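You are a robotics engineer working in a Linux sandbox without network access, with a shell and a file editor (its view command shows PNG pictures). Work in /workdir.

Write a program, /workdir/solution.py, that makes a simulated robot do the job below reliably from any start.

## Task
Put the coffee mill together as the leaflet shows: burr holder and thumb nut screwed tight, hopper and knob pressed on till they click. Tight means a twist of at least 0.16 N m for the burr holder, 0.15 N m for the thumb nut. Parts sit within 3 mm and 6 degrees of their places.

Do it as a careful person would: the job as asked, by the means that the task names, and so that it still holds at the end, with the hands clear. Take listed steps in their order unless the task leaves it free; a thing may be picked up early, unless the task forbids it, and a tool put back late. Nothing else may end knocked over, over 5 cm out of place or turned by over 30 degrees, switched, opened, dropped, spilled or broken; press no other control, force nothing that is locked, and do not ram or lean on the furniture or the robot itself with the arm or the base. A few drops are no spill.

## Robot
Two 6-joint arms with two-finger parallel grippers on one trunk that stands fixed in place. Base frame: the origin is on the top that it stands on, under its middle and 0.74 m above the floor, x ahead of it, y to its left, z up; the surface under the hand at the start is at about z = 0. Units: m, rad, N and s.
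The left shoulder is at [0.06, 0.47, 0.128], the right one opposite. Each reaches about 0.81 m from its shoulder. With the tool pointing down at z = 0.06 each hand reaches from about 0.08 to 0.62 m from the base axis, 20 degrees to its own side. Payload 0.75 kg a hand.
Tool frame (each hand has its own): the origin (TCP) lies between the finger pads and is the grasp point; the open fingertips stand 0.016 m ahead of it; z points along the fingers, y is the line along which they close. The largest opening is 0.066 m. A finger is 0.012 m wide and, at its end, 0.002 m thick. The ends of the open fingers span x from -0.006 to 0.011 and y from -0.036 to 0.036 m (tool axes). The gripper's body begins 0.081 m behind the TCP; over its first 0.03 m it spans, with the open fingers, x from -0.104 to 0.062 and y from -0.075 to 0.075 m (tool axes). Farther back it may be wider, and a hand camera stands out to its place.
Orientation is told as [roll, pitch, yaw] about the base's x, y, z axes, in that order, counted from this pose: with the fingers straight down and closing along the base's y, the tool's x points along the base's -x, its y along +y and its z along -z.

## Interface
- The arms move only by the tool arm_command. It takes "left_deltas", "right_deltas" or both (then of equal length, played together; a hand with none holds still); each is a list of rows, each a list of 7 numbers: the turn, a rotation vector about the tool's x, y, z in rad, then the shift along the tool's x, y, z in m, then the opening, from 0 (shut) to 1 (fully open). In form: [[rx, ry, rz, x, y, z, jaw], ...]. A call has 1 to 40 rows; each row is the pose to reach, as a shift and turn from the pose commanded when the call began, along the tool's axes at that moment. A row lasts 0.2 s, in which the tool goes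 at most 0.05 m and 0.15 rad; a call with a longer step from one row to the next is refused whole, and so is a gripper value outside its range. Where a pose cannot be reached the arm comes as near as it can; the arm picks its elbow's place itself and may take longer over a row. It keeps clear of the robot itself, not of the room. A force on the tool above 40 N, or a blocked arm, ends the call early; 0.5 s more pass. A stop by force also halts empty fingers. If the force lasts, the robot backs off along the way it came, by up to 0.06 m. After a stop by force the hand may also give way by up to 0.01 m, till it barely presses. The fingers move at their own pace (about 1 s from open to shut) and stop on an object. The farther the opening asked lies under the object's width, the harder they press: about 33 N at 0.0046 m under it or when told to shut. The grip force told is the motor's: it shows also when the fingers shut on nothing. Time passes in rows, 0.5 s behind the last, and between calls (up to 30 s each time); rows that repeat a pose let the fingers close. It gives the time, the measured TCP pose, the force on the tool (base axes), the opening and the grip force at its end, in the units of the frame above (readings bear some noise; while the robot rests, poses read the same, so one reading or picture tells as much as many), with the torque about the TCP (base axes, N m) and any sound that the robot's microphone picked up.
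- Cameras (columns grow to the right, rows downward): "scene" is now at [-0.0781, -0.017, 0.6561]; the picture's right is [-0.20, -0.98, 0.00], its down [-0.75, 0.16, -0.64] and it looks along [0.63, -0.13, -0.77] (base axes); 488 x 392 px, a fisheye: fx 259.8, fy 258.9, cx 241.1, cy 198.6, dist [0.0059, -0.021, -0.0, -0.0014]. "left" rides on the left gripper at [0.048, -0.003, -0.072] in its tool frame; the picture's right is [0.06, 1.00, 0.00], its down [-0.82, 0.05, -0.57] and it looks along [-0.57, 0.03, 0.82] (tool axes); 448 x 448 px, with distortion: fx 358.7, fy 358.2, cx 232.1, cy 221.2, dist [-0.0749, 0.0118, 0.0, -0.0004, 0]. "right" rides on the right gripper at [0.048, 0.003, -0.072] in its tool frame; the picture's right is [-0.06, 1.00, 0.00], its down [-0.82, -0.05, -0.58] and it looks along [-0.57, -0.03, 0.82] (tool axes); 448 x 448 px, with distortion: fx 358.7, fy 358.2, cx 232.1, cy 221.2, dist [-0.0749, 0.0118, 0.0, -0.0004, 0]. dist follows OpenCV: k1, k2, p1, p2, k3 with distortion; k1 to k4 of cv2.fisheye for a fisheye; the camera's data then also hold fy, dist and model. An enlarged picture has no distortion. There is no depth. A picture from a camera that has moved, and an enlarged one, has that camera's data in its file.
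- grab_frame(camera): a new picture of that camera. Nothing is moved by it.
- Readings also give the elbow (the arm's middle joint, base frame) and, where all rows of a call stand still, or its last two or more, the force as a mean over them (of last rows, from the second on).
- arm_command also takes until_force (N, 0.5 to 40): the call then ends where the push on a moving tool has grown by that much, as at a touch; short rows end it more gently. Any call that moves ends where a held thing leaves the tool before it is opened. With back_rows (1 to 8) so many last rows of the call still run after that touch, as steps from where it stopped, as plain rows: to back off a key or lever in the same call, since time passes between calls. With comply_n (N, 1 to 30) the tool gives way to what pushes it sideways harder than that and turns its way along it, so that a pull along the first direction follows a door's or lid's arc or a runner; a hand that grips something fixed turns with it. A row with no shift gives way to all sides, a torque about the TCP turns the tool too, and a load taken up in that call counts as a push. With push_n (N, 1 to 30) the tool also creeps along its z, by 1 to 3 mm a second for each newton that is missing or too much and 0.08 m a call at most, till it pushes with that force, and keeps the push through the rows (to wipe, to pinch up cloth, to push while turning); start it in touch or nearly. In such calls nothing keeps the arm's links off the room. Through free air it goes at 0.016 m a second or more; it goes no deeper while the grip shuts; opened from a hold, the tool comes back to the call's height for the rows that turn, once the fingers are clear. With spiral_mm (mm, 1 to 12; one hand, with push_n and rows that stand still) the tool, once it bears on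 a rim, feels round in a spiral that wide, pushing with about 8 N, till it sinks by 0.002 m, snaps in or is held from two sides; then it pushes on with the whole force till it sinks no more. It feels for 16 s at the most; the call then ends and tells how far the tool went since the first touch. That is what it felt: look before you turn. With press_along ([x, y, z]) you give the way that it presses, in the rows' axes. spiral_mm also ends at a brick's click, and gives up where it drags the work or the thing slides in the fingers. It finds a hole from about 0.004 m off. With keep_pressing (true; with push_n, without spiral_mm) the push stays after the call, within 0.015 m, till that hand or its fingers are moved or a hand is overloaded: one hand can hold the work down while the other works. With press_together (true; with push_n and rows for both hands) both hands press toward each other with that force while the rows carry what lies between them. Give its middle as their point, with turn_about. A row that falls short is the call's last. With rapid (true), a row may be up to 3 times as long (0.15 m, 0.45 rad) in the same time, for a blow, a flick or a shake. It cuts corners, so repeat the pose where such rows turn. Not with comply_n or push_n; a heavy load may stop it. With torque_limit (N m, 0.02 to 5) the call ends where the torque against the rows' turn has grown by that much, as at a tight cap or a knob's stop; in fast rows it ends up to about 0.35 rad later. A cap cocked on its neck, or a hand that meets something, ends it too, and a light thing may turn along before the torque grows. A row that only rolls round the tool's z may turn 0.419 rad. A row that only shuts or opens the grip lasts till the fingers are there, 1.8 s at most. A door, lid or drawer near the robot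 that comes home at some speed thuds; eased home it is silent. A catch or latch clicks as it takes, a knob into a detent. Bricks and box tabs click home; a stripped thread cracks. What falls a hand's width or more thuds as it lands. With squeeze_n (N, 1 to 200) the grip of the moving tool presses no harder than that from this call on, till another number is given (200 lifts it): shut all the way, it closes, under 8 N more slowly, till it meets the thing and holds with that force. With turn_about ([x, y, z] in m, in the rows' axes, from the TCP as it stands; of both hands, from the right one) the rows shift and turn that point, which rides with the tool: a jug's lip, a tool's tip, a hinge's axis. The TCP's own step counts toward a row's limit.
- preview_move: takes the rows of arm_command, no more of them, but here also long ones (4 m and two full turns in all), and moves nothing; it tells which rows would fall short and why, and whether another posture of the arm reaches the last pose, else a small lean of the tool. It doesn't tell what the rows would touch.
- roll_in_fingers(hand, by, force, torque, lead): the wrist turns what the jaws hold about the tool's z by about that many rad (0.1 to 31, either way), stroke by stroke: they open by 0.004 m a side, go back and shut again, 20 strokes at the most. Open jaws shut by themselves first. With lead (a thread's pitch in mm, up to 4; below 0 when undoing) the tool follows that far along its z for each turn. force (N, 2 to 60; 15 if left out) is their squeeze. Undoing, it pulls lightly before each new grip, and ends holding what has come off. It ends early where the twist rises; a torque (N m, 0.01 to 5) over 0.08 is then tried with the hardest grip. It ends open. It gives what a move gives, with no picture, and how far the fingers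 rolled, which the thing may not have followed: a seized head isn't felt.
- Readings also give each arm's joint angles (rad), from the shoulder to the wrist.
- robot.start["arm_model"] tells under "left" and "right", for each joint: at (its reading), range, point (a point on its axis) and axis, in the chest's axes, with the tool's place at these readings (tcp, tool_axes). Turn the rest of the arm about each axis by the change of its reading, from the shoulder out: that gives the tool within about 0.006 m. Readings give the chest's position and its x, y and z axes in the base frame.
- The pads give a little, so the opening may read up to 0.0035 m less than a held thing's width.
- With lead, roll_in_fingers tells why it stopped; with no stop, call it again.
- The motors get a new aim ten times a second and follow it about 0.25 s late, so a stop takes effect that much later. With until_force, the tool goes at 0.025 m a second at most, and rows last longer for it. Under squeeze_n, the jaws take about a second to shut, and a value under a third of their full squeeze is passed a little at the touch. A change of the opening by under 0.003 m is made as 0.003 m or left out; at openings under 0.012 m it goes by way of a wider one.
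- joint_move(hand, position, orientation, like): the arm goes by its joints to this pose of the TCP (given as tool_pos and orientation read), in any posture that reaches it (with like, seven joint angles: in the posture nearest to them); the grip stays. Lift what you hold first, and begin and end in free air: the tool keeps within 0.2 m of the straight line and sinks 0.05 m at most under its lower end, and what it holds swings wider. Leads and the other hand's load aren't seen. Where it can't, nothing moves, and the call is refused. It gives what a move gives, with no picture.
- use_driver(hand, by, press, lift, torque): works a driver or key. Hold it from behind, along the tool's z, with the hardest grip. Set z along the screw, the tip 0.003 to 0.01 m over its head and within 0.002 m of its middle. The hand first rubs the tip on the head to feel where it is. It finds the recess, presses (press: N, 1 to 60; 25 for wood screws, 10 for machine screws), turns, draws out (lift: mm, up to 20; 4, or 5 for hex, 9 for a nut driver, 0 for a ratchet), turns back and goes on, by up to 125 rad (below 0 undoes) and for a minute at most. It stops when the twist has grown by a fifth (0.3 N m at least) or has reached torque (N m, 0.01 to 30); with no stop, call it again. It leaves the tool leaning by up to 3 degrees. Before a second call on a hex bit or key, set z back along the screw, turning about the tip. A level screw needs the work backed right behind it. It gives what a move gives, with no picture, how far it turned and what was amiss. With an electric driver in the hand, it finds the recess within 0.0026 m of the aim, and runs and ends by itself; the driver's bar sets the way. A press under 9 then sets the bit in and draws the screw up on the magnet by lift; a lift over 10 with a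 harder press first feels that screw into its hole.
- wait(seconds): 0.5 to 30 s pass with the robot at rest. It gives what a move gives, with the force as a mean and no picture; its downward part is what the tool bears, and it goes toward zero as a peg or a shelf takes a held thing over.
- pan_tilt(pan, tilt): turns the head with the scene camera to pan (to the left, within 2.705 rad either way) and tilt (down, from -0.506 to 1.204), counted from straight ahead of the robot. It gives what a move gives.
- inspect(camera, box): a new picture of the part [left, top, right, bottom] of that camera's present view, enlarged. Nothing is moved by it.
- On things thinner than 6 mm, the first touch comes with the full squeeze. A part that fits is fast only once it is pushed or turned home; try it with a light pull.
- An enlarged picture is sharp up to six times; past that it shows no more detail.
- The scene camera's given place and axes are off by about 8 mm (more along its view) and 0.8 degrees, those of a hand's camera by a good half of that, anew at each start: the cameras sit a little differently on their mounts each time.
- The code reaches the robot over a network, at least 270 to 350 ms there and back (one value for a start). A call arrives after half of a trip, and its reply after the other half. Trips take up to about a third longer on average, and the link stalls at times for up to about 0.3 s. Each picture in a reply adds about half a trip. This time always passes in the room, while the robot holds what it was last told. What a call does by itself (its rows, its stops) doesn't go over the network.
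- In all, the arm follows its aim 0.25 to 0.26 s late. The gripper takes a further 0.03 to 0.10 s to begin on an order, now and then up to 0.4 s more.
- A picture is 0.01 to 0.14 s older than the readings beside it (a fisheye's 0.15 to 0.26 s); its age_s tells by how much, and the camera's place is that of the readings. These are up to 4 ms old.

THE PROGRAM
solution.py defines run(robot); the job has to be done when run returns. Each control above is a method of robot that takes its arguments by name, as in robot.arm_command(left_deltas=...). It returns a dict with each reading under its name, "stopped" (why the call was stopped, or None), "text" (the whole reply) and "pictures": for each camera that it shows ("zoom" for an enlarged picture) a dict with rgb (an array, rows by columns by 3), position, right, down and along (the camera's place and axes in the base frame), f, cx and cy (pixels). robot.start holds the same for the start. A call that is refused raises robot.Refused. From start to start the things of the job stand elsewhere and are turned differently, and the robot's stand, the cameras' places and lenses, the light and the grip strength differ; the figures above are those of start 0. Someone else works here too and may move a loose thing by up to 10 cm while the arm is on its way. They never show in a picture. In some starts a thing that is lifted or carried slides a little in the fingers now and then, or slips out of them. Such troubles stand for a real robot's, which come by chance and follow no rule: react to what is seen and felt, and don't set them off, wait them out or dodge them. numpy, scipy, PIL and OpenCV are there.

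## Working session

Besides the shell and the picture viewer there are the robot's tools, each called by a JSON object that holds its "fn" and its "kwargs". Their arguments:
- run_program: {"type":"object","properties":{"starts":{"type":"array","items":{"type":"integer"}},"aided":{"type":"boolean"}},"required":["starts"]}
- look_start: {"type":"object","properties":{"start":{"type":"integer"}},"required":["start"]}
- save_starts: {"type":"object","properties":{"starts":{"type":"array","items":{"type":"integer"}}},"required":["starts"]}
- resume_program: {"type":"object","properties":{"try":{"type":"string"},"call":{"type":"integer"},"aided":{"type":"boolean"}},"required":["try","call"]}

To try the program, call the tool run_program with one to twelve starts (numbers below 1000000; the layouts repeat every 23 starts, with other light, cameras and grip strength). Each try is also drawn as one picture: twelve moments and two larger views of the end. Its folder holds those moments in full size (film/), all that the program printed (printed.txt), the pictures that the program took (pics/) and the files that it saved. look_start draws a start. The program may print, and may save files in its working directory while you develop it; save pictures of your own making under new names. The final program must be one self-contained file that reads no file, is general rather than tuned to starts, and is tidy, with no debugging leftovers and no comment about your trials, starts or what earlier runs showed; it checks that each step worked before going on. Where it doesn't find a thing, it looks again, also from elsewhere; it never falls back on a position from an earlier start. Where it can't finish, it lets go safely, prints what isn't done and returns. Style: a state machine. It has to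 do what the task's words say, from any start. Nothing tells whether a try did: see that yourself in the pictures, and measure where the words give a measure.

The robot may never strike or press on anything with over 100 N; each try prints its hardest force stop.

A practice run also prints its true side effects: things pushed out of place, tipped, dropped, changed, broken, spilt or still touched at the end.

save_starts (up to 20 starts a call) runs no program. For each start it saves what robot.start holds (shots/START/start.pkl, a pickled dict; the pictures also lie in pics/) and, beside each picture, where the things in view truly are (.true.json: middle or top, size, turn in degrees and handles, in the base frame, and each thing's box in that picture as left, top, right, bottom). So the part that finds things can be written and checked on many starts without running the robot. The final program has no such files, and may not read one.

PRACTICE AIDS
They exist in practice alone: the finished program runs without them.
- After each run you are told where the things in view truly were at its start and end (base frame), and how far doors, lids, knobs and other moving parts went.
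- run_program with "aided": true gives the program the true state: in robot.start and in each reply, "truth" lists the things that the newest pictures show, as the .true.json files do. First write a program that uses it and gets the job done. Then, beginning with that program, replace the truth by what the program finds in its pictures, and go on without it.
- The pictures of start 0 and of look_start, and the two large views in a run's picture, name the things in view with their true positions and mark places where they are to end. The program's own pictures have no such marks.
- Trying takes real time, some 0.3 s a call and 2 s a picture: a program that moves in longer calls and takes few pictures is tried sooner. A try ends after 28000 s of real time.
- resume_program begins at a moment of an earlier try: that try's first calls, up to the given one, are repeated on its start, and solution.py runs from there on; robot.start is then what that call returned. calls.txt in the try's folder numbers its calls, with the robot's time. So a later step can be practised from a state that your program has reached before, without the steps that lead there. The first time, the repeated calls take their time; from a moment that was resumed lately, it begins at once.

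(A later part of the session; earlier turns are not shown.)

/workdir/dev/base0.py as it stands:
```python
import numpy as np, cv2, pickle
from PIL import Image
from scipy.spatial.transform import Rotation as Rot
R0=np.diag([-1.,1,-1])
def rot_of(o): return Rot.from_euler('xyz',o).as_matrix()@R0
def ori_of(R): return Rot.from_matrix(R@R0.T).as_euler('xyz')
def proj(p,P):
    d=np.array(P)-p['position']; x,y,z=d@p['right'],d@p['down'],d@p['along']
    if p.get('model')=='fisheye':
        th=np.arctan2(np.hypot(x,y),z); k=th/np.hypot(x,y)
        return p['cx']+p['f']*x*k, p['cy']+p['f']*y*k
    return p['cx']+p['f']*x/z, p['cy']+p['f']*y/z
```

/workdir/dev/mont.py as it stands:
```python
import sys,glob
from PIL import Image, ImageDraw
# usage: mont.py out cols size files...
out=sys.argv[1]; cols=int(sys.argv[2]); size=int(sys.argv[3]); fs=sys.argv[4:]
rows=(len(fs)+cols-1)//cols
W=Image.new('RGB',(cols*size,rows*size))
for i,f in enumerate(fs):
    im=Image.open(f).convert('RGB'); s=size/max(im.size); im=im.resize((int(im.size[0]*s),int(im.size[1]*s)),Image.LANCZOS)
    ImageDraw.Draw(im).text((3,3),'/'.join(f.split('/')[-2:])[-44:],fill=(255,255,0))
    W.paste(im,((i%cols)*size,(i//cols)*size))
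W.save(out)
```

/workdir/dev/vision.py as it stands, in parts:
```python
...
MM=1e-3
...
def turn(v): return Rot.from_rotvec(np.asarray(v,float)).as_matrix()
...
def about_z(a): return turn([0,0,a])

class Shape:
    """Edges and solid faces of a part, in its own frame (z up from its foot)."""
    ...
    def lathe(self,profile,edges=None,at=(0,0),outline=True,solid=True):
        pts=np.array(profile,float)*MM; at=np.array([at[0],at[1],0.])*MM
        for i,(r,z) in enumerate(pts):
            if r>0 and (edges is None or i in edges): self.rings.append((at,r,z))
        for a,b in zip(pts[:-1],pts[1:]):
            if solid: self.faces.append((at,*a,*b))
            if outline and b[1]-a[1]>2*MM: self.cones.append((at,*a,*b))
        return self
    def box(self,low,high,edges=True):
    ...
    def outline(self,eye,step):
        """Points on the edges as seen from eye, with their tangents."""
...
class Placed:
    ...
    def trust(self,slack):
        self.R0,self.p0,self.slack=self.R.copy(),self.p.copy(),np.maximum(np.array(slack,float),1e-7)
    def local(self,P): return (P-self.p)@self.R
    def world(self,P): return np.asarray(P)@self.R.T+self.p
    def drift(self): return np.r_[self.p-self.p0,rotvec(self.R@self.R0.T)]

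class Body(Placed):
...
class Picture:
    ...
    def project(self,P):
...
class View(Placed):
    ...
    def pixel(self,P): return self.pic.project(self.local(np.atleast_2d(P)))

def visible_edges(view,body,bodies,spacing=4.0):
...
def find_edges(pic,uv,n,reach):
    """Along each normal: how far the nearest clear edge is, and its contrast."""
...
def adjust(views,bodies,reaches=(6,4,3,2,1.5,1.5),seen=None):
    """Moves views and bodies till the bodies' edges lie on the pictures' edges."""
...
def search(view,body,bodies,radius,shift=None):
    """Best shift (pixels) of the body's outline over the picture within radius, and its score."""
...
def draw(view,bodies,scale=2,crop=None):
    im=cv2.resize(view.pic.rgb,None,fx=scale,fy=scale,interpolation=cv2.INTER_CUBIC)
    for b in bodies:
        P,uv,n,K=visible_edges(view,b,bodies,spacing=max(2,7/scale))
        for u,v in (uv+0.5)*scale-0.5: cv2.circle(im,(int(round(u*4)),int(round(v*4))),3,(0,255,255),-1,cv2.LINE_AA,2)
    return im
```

View /tmp/m1.png

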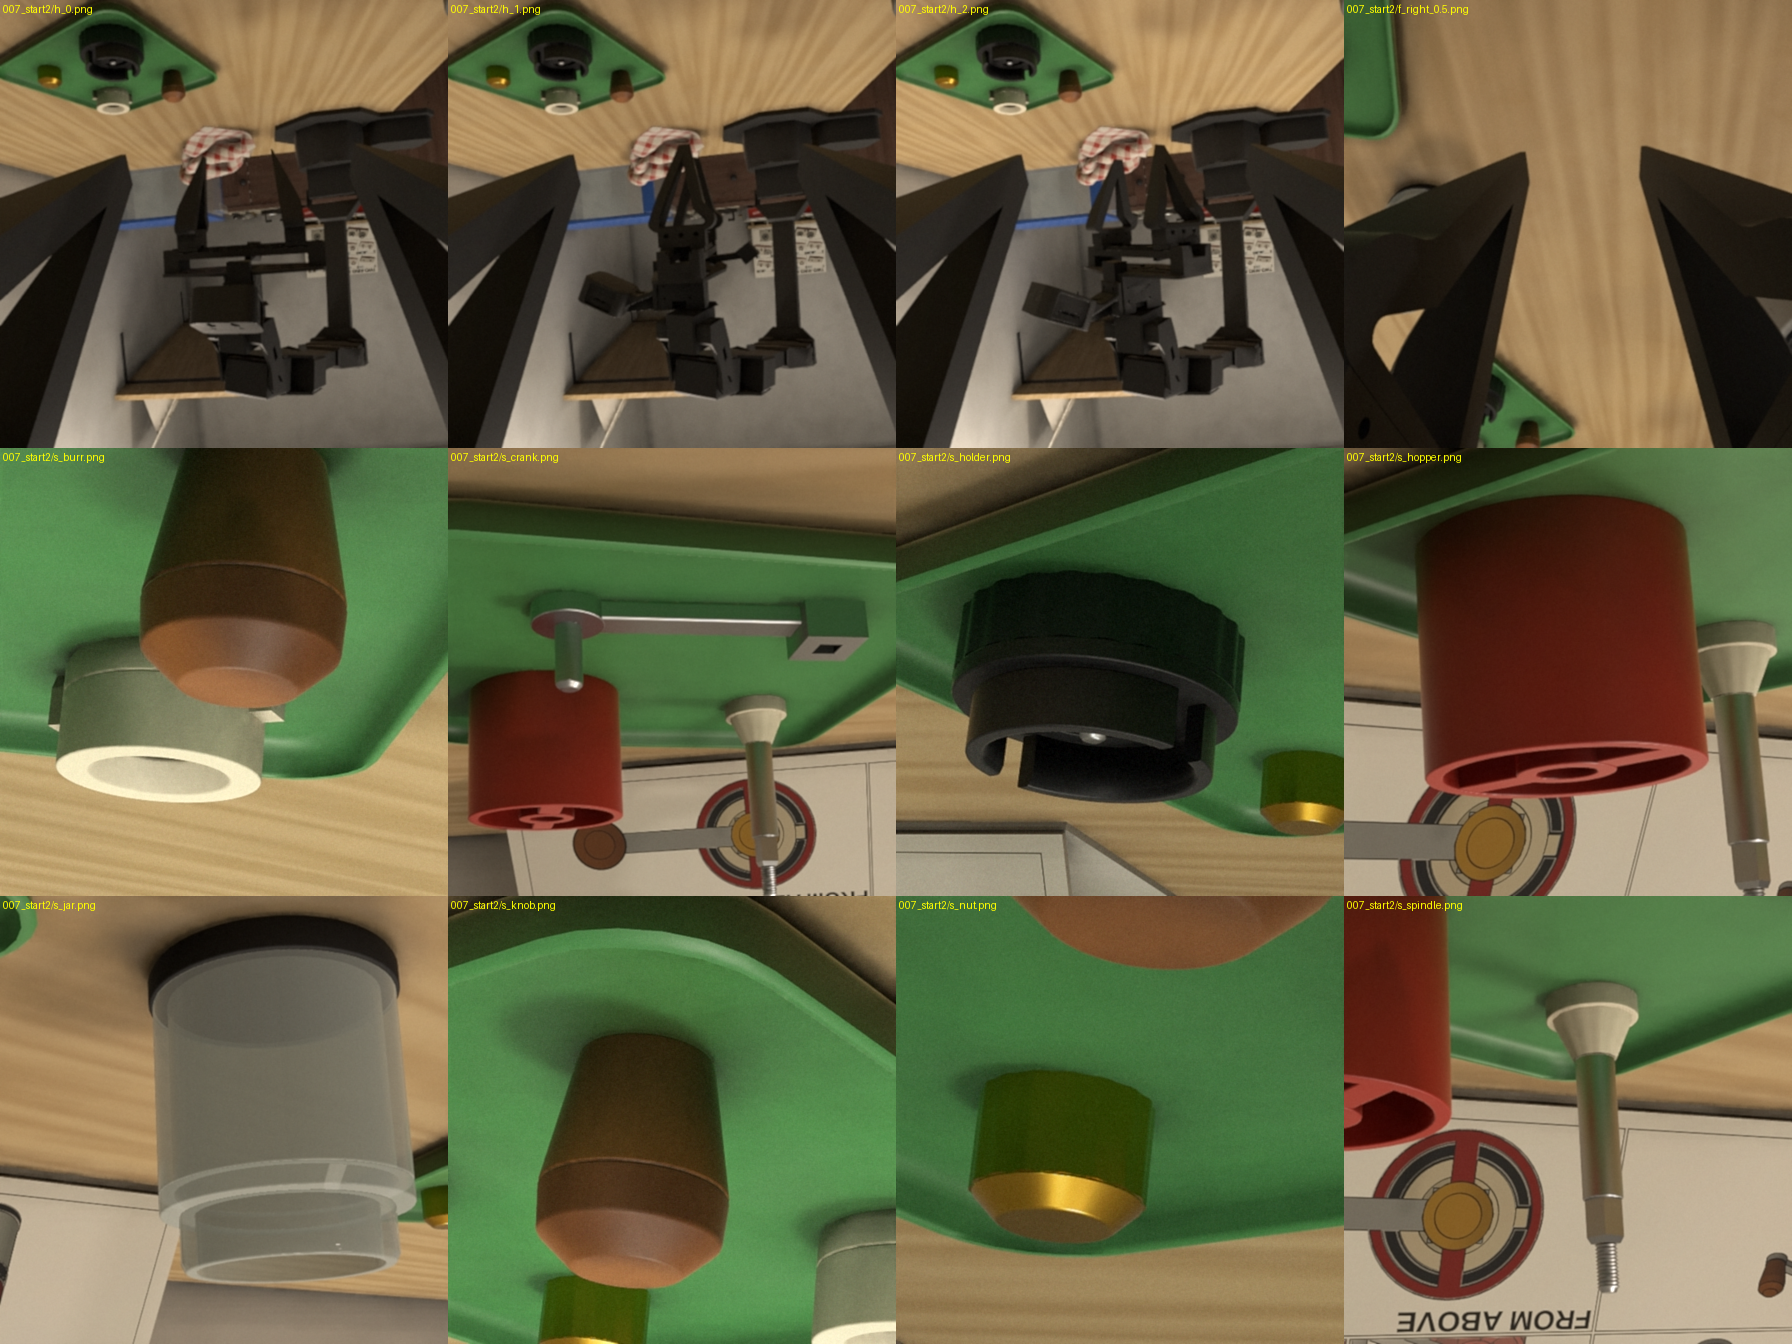

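```bash
cd /workdir; cat > dev/dims.py <<'EOF'
import sys,json,glob,pickle; sys.path.insert(0,'dev')
from vision import *
from PIL import Image
from scipy.spatial import cKDTree
np.set_printoptions(precision=2,suppress=True,linewidth=200)
T={t['name']:t for t in json.load(open('shots/2/pics/000_scene.true.json'))['things']}
zs=sorted(glob.glob('runs/004_start2/pics/*zoom.png'))
names=['burr holder','ring burr','thumb nut','crank knob','mill spindle','mill hopper','mill crank','coffee mill jar']
pics={n:[] for n in names}
for i,z in enumerate(zs):
    pic=json.load(open(z[:-3]+'json')); pic['rgb']=np.array(Image.open(z).convert('RGB')); pics[names[i//2]].append(pic)
for e in pickle.load(open('runs/007_start2/log.pkl','rb'))['log']:
    for n in names:
        if e['tag']=='s_'+n.split()[-1]: pics[n].append(e['pic'])
class P(dict):
    __getattr__=dict.__getitem__
M={}
M['coffee mill jar']=(dict(z1=6,r1=29,z2=58,r2=24,r3=21),lambda p:Shape().lathe([(0,0),(30,0),(30,p.z1),(p.r1,p.z1),(p.r1,p.z2),(p.r2,p.z2),(p.r2,72),(p.r3,72),(p.r3,p.z2),(0,p.z2)],edges=[1,2,4,6,7]))
M['burr holder']=(dict(r0=28.6,z1=17,r1=25,r2=21,r3=15.5,r4=10.5,zp=24,rp=3),lambda p:Shape().lathe([(0,0),(p.r0,0),(p.r0,13),(29,13),(29,p.z1),(p.r1,p.z1),(p.r1,29),(p.r2,29),(p.r2,p.z1),(p.r3,p.z1),(p.r3,14),(p.r4,14),(p.r4,p.z1),(p.rp,p.z1),(p.rp,p.zp),(0,p.zp)],edges=[1,4,6,9,12,14]))
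M['mill spindle']=(dict(z1=6,r1=10.5,z2=17,r2=6,r3=5,z3=57,a=3.75,z4=69,r5=3),lambda p:Shape().lathe([(0,0),(12.5,0),(12.5,p.z1),(p.r1,p.z1),(p.r2,p.z2),(p.r3,p.z2),(p.r3,p.z3),(0,p.z3)],edges=[1,2,4,6]).box((-p.a,-p.a,p.z3),(p.a,p.a,p.z4)).lathe([(p.r5,p.z4),(p.r5,82),(2,83),(0,83)],edges=[2]))
M['ring burr']=(dict(r1=13.5,r2=9,z2=14,w=3,z3=4,z4=13,l=24.5),lambda p:Shape().lathe([(0,0),(19.5,0),(19.5,22),(p.r1,22),(p.r2,p.z2),(0,p.z2)],edges=[1,2,3,4]).box((19.3,-p.w,p.z3),(p.l,p.w,p.z4)).box((-p.l,-p.w,p.z3),(-19.3,p.w,p.z4)))
M['mill hopper']=(dict(r1=25.5,r2=10.3,r3=6.2),lambda p:Shape().lathe([(0,0),(29,0),(29,50),(p.r1,50),(p.r1,0)],edges=[1,2,3]).lathe([(p.r3,42),(p.r2,42),(p.r2,50),(p.r3,50),(p.r3,42)],edges=[2,3]))
M['thumb nut']=(dict(z1=14,r1=7.7,r0=11.8),lambda p:Shape().lathe([(0,0),(p.r0,0),(p.r0,p.z1),(p.r1,18),(0,18)],edges=[1,2,3]))
M['crank knob']=(dict(r0=10,z1=20,z2=28,r1=8.4),lambda p:Shape().lathe([(0,0),(p.r0,0),(14,p.z1),(14,p.z2),(p.r1,33),(0,33)],edges=[1,2,3,4]))
def crank(p):
    s=Shape().box((-50,-p.h,0),(-50+2*p.h,p.h,p.zh)).box((-50+2*p.h,-p.w,0),(50-2*p.rd+1,p.w,p.zb)).lathe([(0,0),(p.rd,0),(p.rd,p.zd),(p.rp,p.zd),(p.rp,25),(p.rp-1,26),(0,26)],edges=[1,2],at=(50-p.rd,0))
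    c=np.array([[-1,-1],[1,-1],[1,1],[-1,1],[-1,-1]])*p.a+[-50+p.h,0]
    s.lines+=[(np.r_[a,p.zh]*MM,np.r_[b,p.zh]*MM) for a,b in zip(c[:-1],c[1:])]
    return s
M['mill crank']=(dict(h=10,zh=12,w=5.5,rd=11,zb=6,zd=6,rp=3.7,a=4),crank)
k=0
for n in (sys.argv[1:] or names):
    p0,make=M[n]; p=P(p0); t=T[n]
    b=Body(make(p),about_z(np.radians(t['yaw'])),[*t['centre'][:2],t['foot_top_z'][0]],[0]*6)
    views=[]
    for pic in pics[n]:
        v=View(pic,[.01]*3+[.02]*3); R0,q0=v.R.copy(),v.p.copy(); cands=[]
        for dz in np.arange(-0.016,0.0161,0.004):
          for roll in (-0.06,-0.03,0,0.03,0.06):
            v.R=R0@about_z(roll); v.p=q0+dz*R0[:,2]
            d,s,_=search(v,b,[b],90)
            cands.append((s,v.R@turn([d[1]/v.pic.f[0],-d[0]/v.pic.f[0],0]),v.p.copy()))
        s,v.R,v.p=max(cands,key=lambda c:c[0])
        v.trust([.01]*3+[.02]*3)
        adjust([v],[b],reaches=(8,6,5,4)); views.append(v)
    keys=list(p)
    for reach in (8,6,6,4,4,3,3,2,2,2):
        rows=[];rs=[];ws=[]
        for i,v in enumerate(views):
            b.shape=make(p); Pp,uv,nn,K=visible_edges(v,b,[b]); off,con=find_edges(v.pic,uv,nn,reach)
            W=b.world(Pp); d=np.stack([((v.pixel(W+e*1e-5)-uv)*nn).sum(1)/1e-5 for e in np.eye(3)],1)
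            J=np.zeros((len(uv),len(keys)+6*len(views))); J[:,len(keys)+6*i:len(keys)+6*i+6]=np.c_[-d,-np.cross(W-v.p,d)]
            for j,key in enumerate(keys):
                q=P(p); q[key]+=0.1; Q,_,KQ=make(q).outline(b.local(v.p),0.00005); uq=v.pixel(b.world(Q))
                _,ix=cKDTree(np.c_[Q*1000,KQ*100]).query(np.c_[Pp*1000,K*100]); J[:,j]=((uq[ix]-uv)*nn).sum(1)/0.1
            rows.append(J); rs.append(off); ws.append(np.clip((con-0.008)/0.03,0,1)/(1+(off/(0.5*reach))**2)**2)
        J=np.vstack(rows); r=np.concatenate(rs); w=np.concatenate(ws)
        sl=np.r_[[1.0]*len(keys),np.concatenate([v.slack for v in views])]
        dr=np.r_[[p[q]-p0[q] for q in keys],np.concatenate([v.drift() for v in views])]
        H=J.T@(J*w[:,None])+np.diag(1/sl**2); x=np.linalg.solve(H,J.T@(w*r)-dr/sl**2)
        for j,key in enumerate(keys): p[key]+=x[j]
        for v,d in zip(views,x[len(keys):].reshape(-1,6)): v.p=v.p+d[:3]; v.R=turn(d[3:])@v.R
    print(n,{a:round(float(c),2) for a,c in p.items()},'inl',round(np.mean(abs(r)<1),2))
    b.shape=make(p)
    for v in views: Image.fromarray(draw(v,[b],1)).save(f'/tmp/d_{k:02d}.png'); k+=1
EOF
time python3 dev/dims.py; python3 dev/mont.py /tmp/m1.png 6 330 /tmp/d_*.png
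```

```text
burr holder {'r0': 28.48, 'z1': 17.04, 'r1': 24.63, 'r2': 21.0, 'r3': 15.57, 'r4': 10.64, 'zp': 23.65, 'rp': 2.91} inl 0.8
ring burr {'r1': 13.52, 'r2': 9.19, 'z2': 14.18, 'w': 3.31, 'z3': 3.63, 'z4': 11.46, 'l': 23.81} inl 0.89
thumb nut {'z1': 14.28, 'r1': 7.76, 'r0': 11.83} inl 0.79
crank knob {'r0': 10.15, 'z1': 20.3, 'z2': 28.05, 'r1': 8.35} inl 0.74
mill spindle {'z1': 5.7, 'r1': 11.05, 'z2': 17.45, 'r2': 5.91, 'r3': 5.26, 'z3': 56.12, 'a': 3.43, 'z4': 68.36, 'r5': 2.87} inl 0.79
mill hopper {'r1': 25.51, 'r2': 10.35, 'r3': 6.3} inl 0.83
mill crank {'h': 9.56, 'zh': 12.79, 'w': 5.15, 'rd': 10.82, 'zb': 6.49, 'zd': 6.77, 'rp': 3.98, 'a': 3.58} inl 0.89
coffee mill jar {'z1': 7.04, 'r1': 29.32, 'z2': 58.77, 'r2': 24.6, 'r3': 21.32} inl 0.82
real	0m34.696s
user	0m35.141s
sys	0m0.262s
```

View /tmp/m1.png

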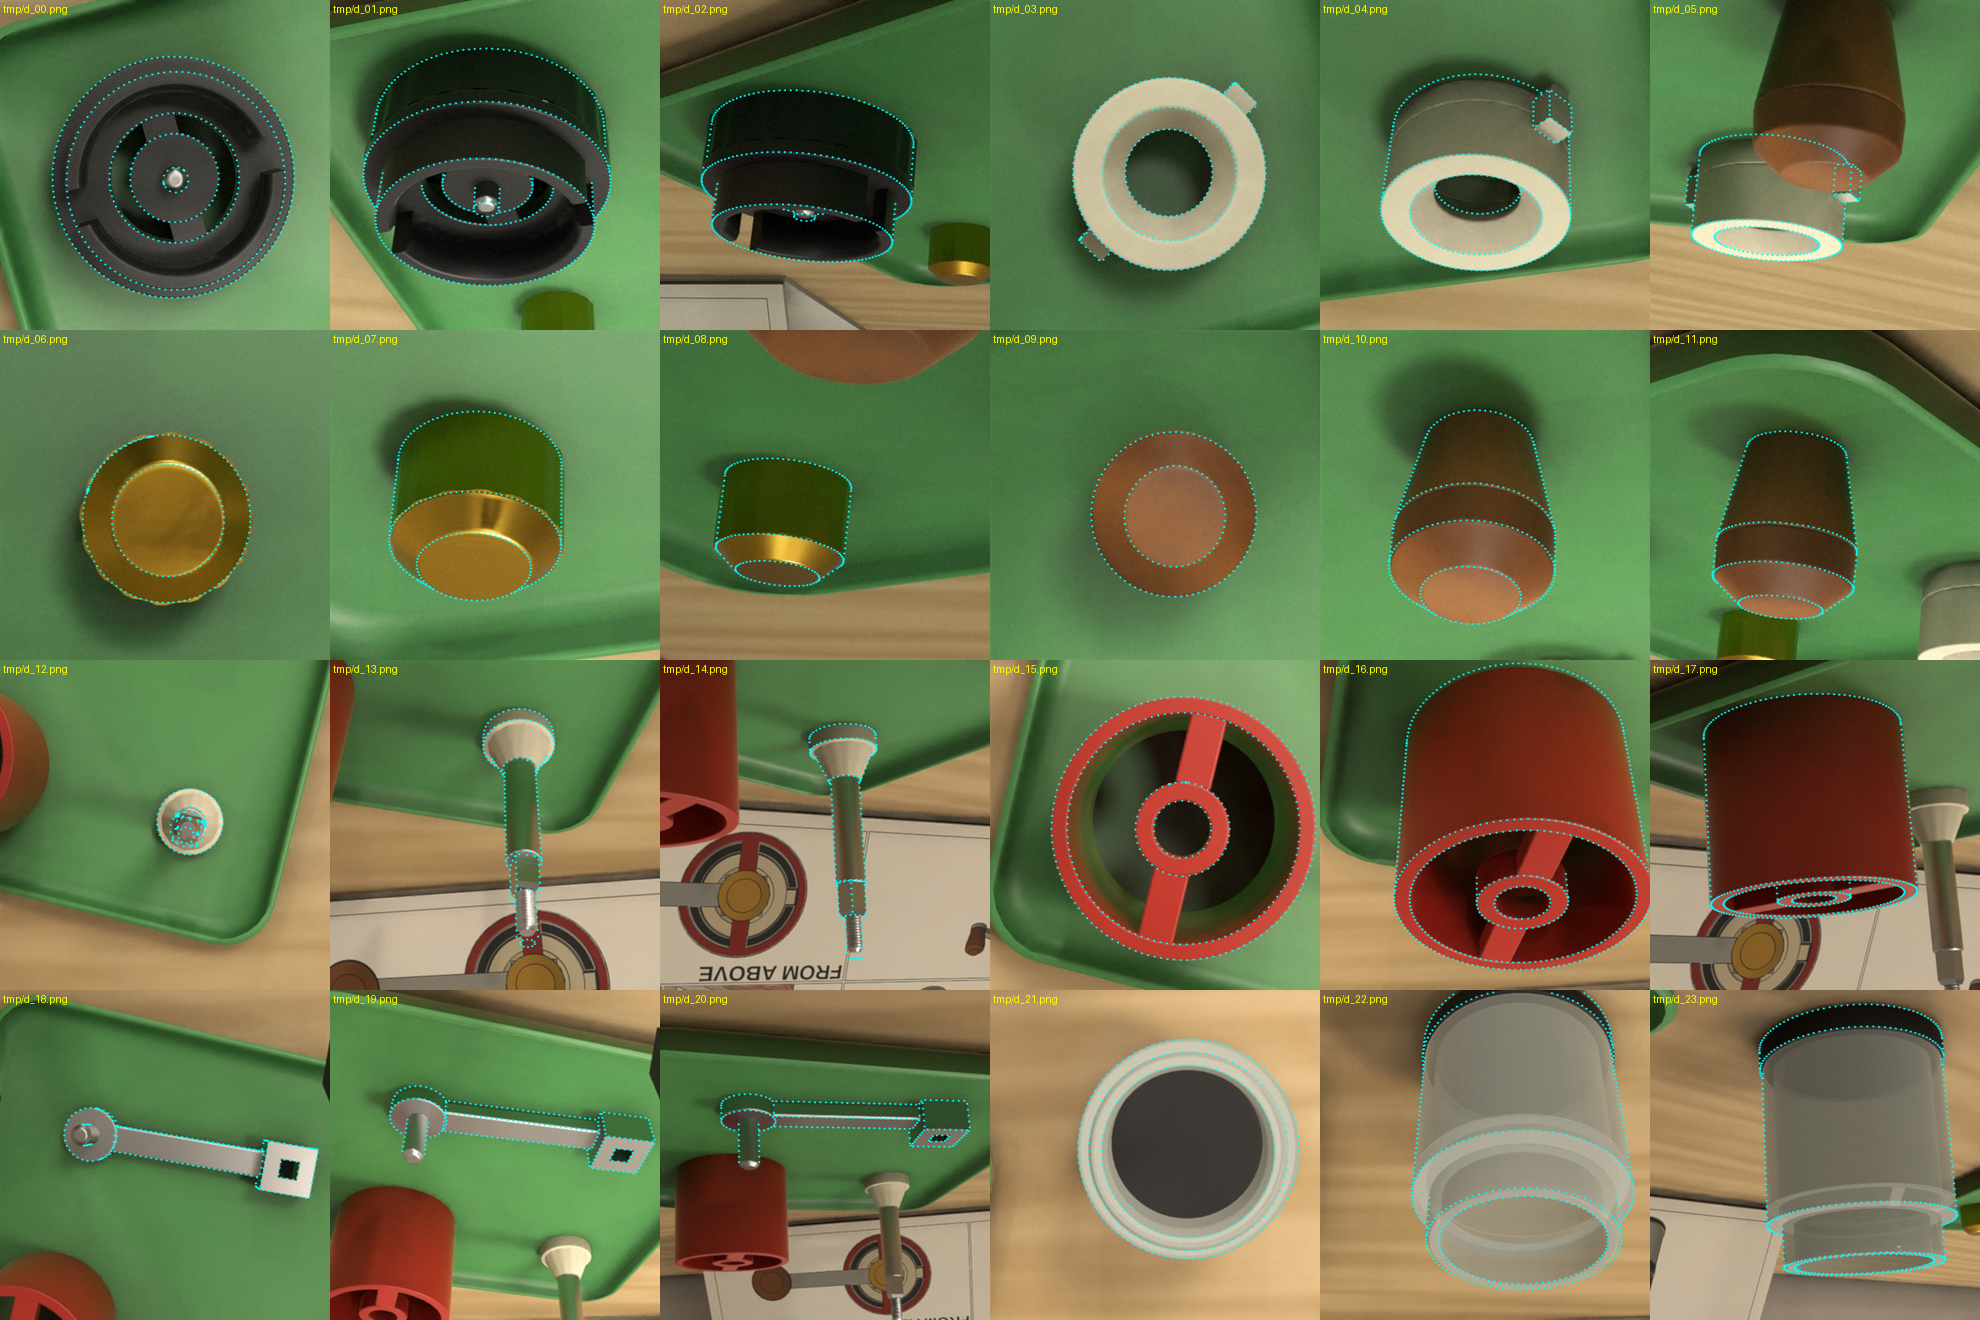

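```bash
cd /workdir; cat > dev/fing.py <<'EOF'
import sys,json,glob,pickle; sys.path.insert(0,'dev')
from vision import *
from base0 import rot_of
from PIL import Image
np.set_printoptions(precision=2,suppress=True,linewidth=200)
L=pickle.load(open('runs/007_start2/log.pkl','rb'))['log']
ims=[]
for e in L:
    if e['tag'].startswith('f_left'):
        print(e['tag'],e['r']['left_grip_width'])
        ims.append((255*(e['pic']['rgb']/255.)**0.45).astype('uint8'))
Image.fromarray(np.hstack([cv2.resize(ims[i],None,fx=1.5,fy=1.5,interpolation=cv2.INTER_CUBIC) for i in (0,2,4)])).save('/tmp/m1.png')
# silhouette lines
for h in ('left','right'):
  planes={}
  for e in L:
    if not e['tag'].startswith('f_'+h) or e['tag'].endswith('_0'): continue
    p=e['pic']; pic=Picture(p); g=pic.smooth.max(2); m=(g<75).astype('uint8')
    Rt=rot_of(e['r'][h+'_orientation']); pt=np.array(e['r'][h+'_tool_pos']); w=e['r'][h+'_grip_width']
    Rc=Rt.T@np.c_[p['right'],p['down'],p['along']]; pc=Rt.T@(p['position']-pt)
    n,lab=cv2.connectedComponents(m)
    K=np.array([[p['f'],0,p['cx']],[0,p['fy'],p['cy']],[0,0,1]])
    for sg in (-1,1):
        uv=pic.project((np.array([[0,sg*(w/2+0.006),-0.005]])-pc)@Rc)[0].astype(int)
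        c=max(cv2.findContours((lab==lab[uv[1],uv[0]]).astype('uint8'),cv2.RETR_EXTERNAL,cv2.CHAIN_APPROX_NONE)[0],key=len)
        ap=cv2.approxPolyDP(c,1.3,True)[:,0]
        xy=cv2.undistortPoints(ap.astype(float)[:,None],K,np.array(p['dist'],float))[:,0]
        d=np.c_[xy,np.ones(len(xy))]@Rc.T
        t=(sg*w/2-pc[1])/d[:,1]; X=(pc+t[:,None]*d)*1000
        print(h,w,sg,[(tuple(int(q) for q in a),tuple(float(q) for q in np.round(x[[0,2]],1))) for a,x in zip(ap,X) if abs(a[0]-uv[0])<130])
EOF
python3 dev/fing.py
```

```text
f_left_1 0.0661
f_left_0.75 0.0502
f_left_0.5 0.0331
f_left_0.25 0.016
f_left_0 0.0
left 0.0661 -1 [((113, 145), (5.7, 22.1)), ((106, 145), (8.1, 16.4)), ((0, 173), (23.0, -28.1)), ((0, 264), (11.9, -34.6)), ((20, 249), (10.4, -29.4)), ((23, 250), (9.7, -28.8)), ((0, 276), (10.4, -35.5)), ((0, 447), (-11.0, -49.8)), ((18, 447), (-16.4, -47.5)), ((68, 305), (-11.5, -21.3)), ((118, 177), (-4.8, 22.8))]
left 0.0661 1 [((370, 265), (-6.2, -10.3)), ((386, 309), (-7.5, -22.4)), ((386, 319), (-9.0, -23.8)), ((383, 325), (-11.0, -23.7)), ((384, 326), (-10.8, -24.1)), ((389, 322), (-8.4, -25.0)), ((393, 328), (-8.0, -26.9)), ((430, 447), (-11.6, -47.8)), ((447, 447), (-7.1, -49.7)), ((447, 280), (11.1, -33.0)), ((426, 253), (10.6, -25.9)), ((428, 251), (11.2, -26.2)), ((447, 266), (12.8, -31.6)), ((447, 187), (22.3, -23.8)), ((359, 157), (10.1, 13.2)), ((353, 157), (8.3, 17.2)), ((345, 187), (-1.1, 17.2)), ((367, 250), (-4.7, -6.6)), ((368, 256), (-5.4, -8.0)), ((366, 258), (-6.5, -7.4)), ((301, 250), (-48.5, 46.3)), ((273, 249), (-98.5, 107.6)), ((270, 247), (-106.3, 119.3))]
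left 0.0502 -1 [((142, 146), (5.4, 23.3)), ((79, 162), (21.0, -19.4)), ((0, 186), (28.0, -39.7)), ((0, 303), (17.3, -46.1)), ((12, 302), (15.7, -44.5)), ((21, 294), (15.0, -42.6)), ((23, 295), (14.6, -42.4)), ((0, 324), (15.4, -47.4)), ((0, 447), (3.8, -55.3)), ((60, 447), (-13.5, -48.2)), ((91, 344), (-11.1, -30.6)), ((145, 179), (-5.3, 23.5))]
left 0.0502 1 [((326, 155), (9.2, 15.4)), ((319, 181), (0.8, 16.6)), ((319, 188), (-0.7, 15.2)), ((337, 249), (-3.3, -8.4)), ((336, 255), (-4.7, -8.8)), ((299, 251), (-28.8, 21.5)), ((280, 251), (-53.0, 50.6)), ((264, 247), (-88.0, 96.2)), ((236, 246), (-315.1, 377.0)), ((233, 244), (-394.0, 480.5)), ((340, 262), (-4.0, -12.0)), ((345, 281), (-4.8, -17.2)), ((340, 285), (-7.7, -15.5)), ((344, 284), (-5.7, -17.2)), ((349, 291), (-4.6, -20.3)), ((350, 299), (-5.4, -21.8)), ((354, 305), (-4.6, -24.1)), ((352, 311), (-6.2, -24.2)), ((344, 313), (-10.0, -21.4)), ((341, 317), (-12.1, -20.8)), ((347, 321), (-9.8, -23.7)), ((355, 319), (-6.1, -26.3)), ((359, 324), (-5.2, -28.2)), ((366, 357), (-6.8, -34.3)), ((373, 375), (-6.4, -38.1)), ((391, 447), (-8.2, -49.0)), ((447, 447), (5.6, -54.7)), ((447, 326), (15.6, -45.4)), ((441, 320), (15.2, -44.2)), ((407, 271), (14.1, -34.4)), ((408, 269), (14.5, -34.4)), ((416, 275), (15.3, -36.5)), ((447, 305), (17.4, -43.8)), ((447, 198), (27.1, -35.7))]
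left 0.0331 -1 [((173, 147), (4.4, 25.1)), ((158, 150), (13.4, 2.6)), ((62, 181), (30.7, -43.2)), ((0, 203), (34.0, -52.2)), ((0, 447), (19.8, -61.4)), ((109, 447), (-9.7, -49.4)), ((110, 431), (-8.1, -47.8)), ((115, 418), (-9.1, -45.4)), ((117, 421), (-10.7, -45.1)), ((126, 417), (-16.2, -41.9)), ((146, 418), (-35.9, -32.6)), ((153, 421), (-46.8, -28.1)), ((161, 428), (-64.3, -22.0)), ((162, 427), (-66.2, -20.8)), ((160, 419), (-59.1, -21.7)), ((152, 414), (-43.3, -28.0)), ((130, 411), (-18.2, -39.8)), ((120, 414), (-11.5, -43.6)), ((116, 418), (-9.7, -45.2)), ((115, 411), (-8.1, -44.8)), ((147, 282), (-7.0, -18.0)), ((175, 179), (-7.1, 27.0))]
left 0.0331 1 [((296, 153), (10.1, 12.9)), ((294, 156), (8.4, 14.7)), ((290, 186), (0.1, 13.3)), ((301, 229), (-0.2, -6.0)), ((304, 250), (-1.6, -11.7)), ((270, 249), (-34.3, 28.2)), ((268, 247), (-37.2, 32.9)), ((218, 243), (6067.1, -7607.1)), ((207, 247), (416.0, -521.7)), ((204, 251), (348.0, -430.3)), ((210, 249), (555.2, -685.1)), ((228, 249), (-395.6, 465.4)), ((300, 257), (-5.1, -10.0)), ((307, 260), (-1.3, -15.3)), ((327, 347), (-2.1, -36.0)), ((326, 353), (-3.2, -36.4)), ((317, 354), (-7.9, -33.5)), ((311, 360), (-12.1, -31.9)), ((314, 371), (-11.5, -34.6)), ((322, 363), (-6.3, -36.3)), ((328, 363), (-3.4, -38.2)), ((332, 367), (-2.1, -39.8)), ((348, 447), (-3.2, -51.2)), ((447, 447), (18.5, -60.1)), ((447, 400), (21.1, -57.6)), ((430, 361), (21.3, -54.2)), ((403, 318), (20.4, -48.7)), ((404, 316), (20.6, -48.7)), ((447, 323), (25.5, -53.6)), ((447, 212), (32.3, -47.8)), ((338, 168), (22.3, -19.9))]
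left 0.016 -1 [((203, 148), (3.3, 28.0)), ((55, 203), (39.8, -60.8)), ((152, 447), (5.8, -55.4)), ((156, 427), (5.2, -53.0)), ((158, 425), (3.9, -52.1)), ((162, 427), (0.0, -50.6)), ((162, 421), (0.9, -50.2)), ((158, 417), (4.9, -51.7)), ((159, 407), (5.4, -50.7)), ((204, 183), (-13.5, 36.8))]
left 0.016 1 [((265, 152), (12.2, 7.5)), ((261, 184), (3.2, 7.8)), ((271, 246), (4.6, -18.7)), ((213, 243), (445.3, -570.2)), ((205, 250), (220.3, -279.7)), ((224, 248), (-358.1, 422.5)), ((269, 253), (2.1, -17.7)), ((273, 255), (5.2, -22.0)), ((294, 385), (6.6, -48.1)), ((299, 403), (7.8, -51.0)), ((302, 432), (7.2, -54.0)), ((306, 447), (8.0, -55.9)), ((326, 176), (31.5, -41.2)), ((269, 152), (15.3, 0.6))]
right 0.0661 -1 [((123, 155), (4.8, 28.0)), ((89, 165), (13.3, 4.1)), ((0, 197), (23.6, -27.0)), ((0, 297), (12.5, -36.2)), ((45, 258), (8.9, -23.7)), ((47, 259), (8.4, -23.3)), ((0, 324), (9.6, -38.7)), ((0, 447), (-2.8, -50.2)), ((51, 447), (-16.4, -44.5)), ((58, 429), (-16.5, -41.4)), ((60, 418), (-15.9, -39.7)), ((63, 415), (-16.5, -38.8)), ((71, 415), (-19.5, -37.3)), ((78, 420), (-23.0, -36.6)), ((81, 413), (-23.3, -35.0)), ((81, 409), (-22.7, -34.4)), ((78, 406), (-21.1, -34.7)), ((66, 402), (-15.9, -36.6)), ((71, 382), (-15.1, -32.9)), ((126, 358), (-39.3, -11.2)), ((139, 358), (-49.7, -4.2)), ((153, 364), (-65.4, 3.8)), ((190, 389), (-142.7, 37.9)), ((170, 369), (-90.9, 17.9)), ((142, 350), (-50.8, -0.5)), ((129, 349), (-39.8, -7.9)), ((79, 370), (-16.4, -29.5)), ((75, 369), (-14.8, -30.3)), ((77, 356), (-13.7, -28.0)), ((116, 230), (-8.4, 8.1)), ((121, 220), (-8.7, 13.3)), ((124, 225), (-11.3, 14.4)), ((125, 233), (-13.5, 13.4)), ((126, 217), (-10.5, 17.5)), ((123, 209), (-7.3, 16.9)), ((130, 187), (-5.8, 27.2)), ((130, 180), (-4.1, 28.7))]
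right 0.0661 1 [((356, 145), (8.0, 18.7)), ((351, 176), (-1.7, 19.3)), ((385, 259), (-6.4, -11.0)), ((447, 424), (-12.2, -44.6)), ((447, 249), (11.5, -29.2)), ((441, 243), (11.2, -27.4)), ((442, 241), (11.7, -27.4)), ((447, 244), (12.2, -28.8)), ((447, 167), (22.3, -23.0)), ((363, 145), (10.2, 13.5))]
right 0.0502 -1 [((150, 154), (4.2, 28.6)), ((126, 161), (12.4, 6.6)), ((83, 178), (20.3, -16.6)), ((60, 184), (23.4, -24.2)), ((45, 193), (24.5, -28.6)), ((0, 210), (27.8, -38.0)), ((0, 311), (19.2, -45.1)), ((40, 306), (13.6, -39.5)), ((55, 290), (12.5, -35.4)), ((56, 291), (12.2, -35.3)), ((20, 347), (13.2, -45.6)), ((0, 390), (12.8, -50.8)), ((0, 447), (8.4, -54.9)), ((91, 447), (-14.8, -45.3)), ((98, 413), (-13.7, -40.0)), ((101, 409), (-14.5, -38.9)), ((108, 419), (-18.8, -38.6)), ((121, 425), (-26.4, -36.2)), ((138, 425), (-37.5, -31.1)), ((142, 417), (-39.4, -28.2)), ((145, 422), (-42.7, -27.9)), ((148, 422), (-45.3, -26.7)), ((159, 403), (-52.9, -17.6)), ((163, 389), (-54.9, -12.0)), ((161, 379), (-50.8, -11.2)), ((157, 375), (-45.9, -12.9)), ((141, 369), (-31.1, -20.2)), ((123, 368), (-19.6, -27.3)), ((112, 370), (-14.4, -31.1)), ((110, 366), (-13.0, -31.1)), ((113, 362), (-13.8, -29.7)), ((127, 357), (-20.2, -24.2)), ((141, 358), (-29.3, -18.3)), ((150, 362), (-37.1, -14.4)), ((227, 426), (-323.3, 99.3)), ((227, 423), (-322.8, 102.2)), ((221, 416), (-253.6, 75.9)), ((152, 356), (-37.7, -12.0)), ((138, 349), (-25.8, -18.2)), ((125, 349), (-17.9, -23.7)), ((118, 352), (-14.8, -26.7)), ((114, 350), (-12.6, -27.7)), ((125, 301), (-10.7, -16.3)), ((156, 184), (-6.1, 28.5))]
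right 0.0502 1 [((328, 146), (8.7, 17.1)), ((324, 175), (-0.6, 18.5)), ((390, 369), (-7.0, -37.5)), ((414, 447), (-8.7, -49.1)), ((447, 447), (0.9, -53.1)), ((447, 178), (27.8, -36.0)), ((334, 146), (11.2, 11.4))]
right 0.0331 -1 [((180, 153), (1.9, 33.2)), ((172, 154), (7.2, 20.8)), ((99, 184), (25.7, -29.3)), ((68, 179), (30.4, -36.5)), ((61, 181), (30.9, -38.0)), ((52, 188), (31.3, -40.0)), ((48, 198), (30.9, -41.3)), ((64, 189), (29.9, -38.0)), ((78, 188), (28.4, -35.0)), ((81, 190), (27.8, -34.5)), ((133, 447), (-11.3, -46.8)), ((133, 443), (-10.9, -46.3)), ((137, 440), (-12.7, -45.2)), ((139, 442), (-13.9, -44.9)), ((139, 447), (-14.4, -45.5)), ((142, 447), (-16.1, -44.8)), ((141, 442), (-15.0, -44.5)), ((135, 436), (-11.2, -45.1)), ((136, 426), (-10.7, -43.8)), ((139, 424), (-12.1, -42.8)), ((142, 416), (-12.9, -41.1)), ((145, 417), (-14.7, -40.4)), ((145, 421), (-15.1, -40.9)), ((150, 419), (-18.0, -39.1)), ((152, 412), (-18.5, -37.6)), ((158, 405), (-21.9, -34.4)), ((162, 390), (-23.2, -30.5)), ((161, 378), (-20.8, -29.1)), ((148, 371), (-11.3, -33.5)), ((149, 362), (-10.8, -31.9)), ((155, 365), (-14.9, -29.9)), ((227, 425), (-212.2, 48.9)), ((226, 420), (-202.3, 47.8)), ((199, 398), (-74.6, -4.7)), ((170, 370), (-27.4, -23.1)), ((150, 355), (-10.5, -30.6)), ((163, 281), (-8.9, -12.4)), ((184, 182), (-8.1, 32.4))]
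right 0.0331 1 [((298, 147), (11.4, 11.3)), ((296, 178), (2.3, 12.2)), ((338, 324), (1.1, -34.2)), ((370, 447), (-0.2, -52.2)), ((447, 447), (18.9, -60.0)), ((447, 331), (26.2, -55.0)), ((440, 337), (25.0, -54.7)), ((413, 299), (24.1, -50.1)), ((414, 297), (24.4, -50.1)), ((447, 301), (28.0, -53.9)), ((447, 194), (34.5, -50.0)), ((304, 147), (14.8, 3.5))]
right 0.0171 -1 [((207, 151), (-0.1, 37.8)), ((112, 193), (32.8, -44.6)), ((89, 180), (35.9, -48.0)), ((66, 178), (37.6, -50.9)), ((52, 187), (38.0, -52.7)), ((47, 199), (37.8, -53.6)), ((53, 194), (37.7, -52.9)), ((69, 188), (37.0, -51.0)), ((92, 191), (35.0, -48.0)), ((101, 196), (33.9, -46.8)), ((98, 199), (34.0, -47.5)), ((51, 221), (36.6, -54.1)), ((172, 447), (-3.0, -50.1)), ((172, 445), (-2.8, -49.9)), ((178, 441), (-6.5, -47.8)), ((187, 441), (-13.7, -44.8)), ((197, 445), (-24.8, -40.9)), ((225, 436), (-91.8, -10.4)), ((226, 432), (-96.4, -6.9)), ((216, 436), (-59.3, -24.4)), ((196, 441), (-23.2, -40.9)), ((194, 437), (-20.5, -41.3)), ((194, 427), (-19.6, -39.9)), ((198, 424), (-24.1, -37.2)), ((197, 420), (-22.5, -37.2)), ((190, 417), (-14.5, -40.5)), ((179, 418), (-5.4, -45.0)), ((177, 416), (-3.8, -45.5)), ((180, 391), (-3.8, -41.6)), ((183, 389), (-5.9, -40.1)), ((227, 425), (-101.2, -2.0)), ((226, 420), (-95.6, -2.6)), ((219, 412), (-66.1, -14.0)), ((206, 403), (-34.1, -27.7)), ((188, 385), (-9.7, -37.2)), ((182, 382), (-4.5, -39.7)), ((182, 369), (-3.4, -38.1)), ((210, 186), (-11.7, 35.3))]
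right 0.0171 1 [((270, 148), (16.8, -0.9)), ((269, 179), (8.0, 1.9)), ((289, 262), (12.9, -32.0)), ((329, 447), (15.4, -57.9)), ((358, 178), (38.2, -54.0)), ((275, 148), (21.2, -11.1))]
```

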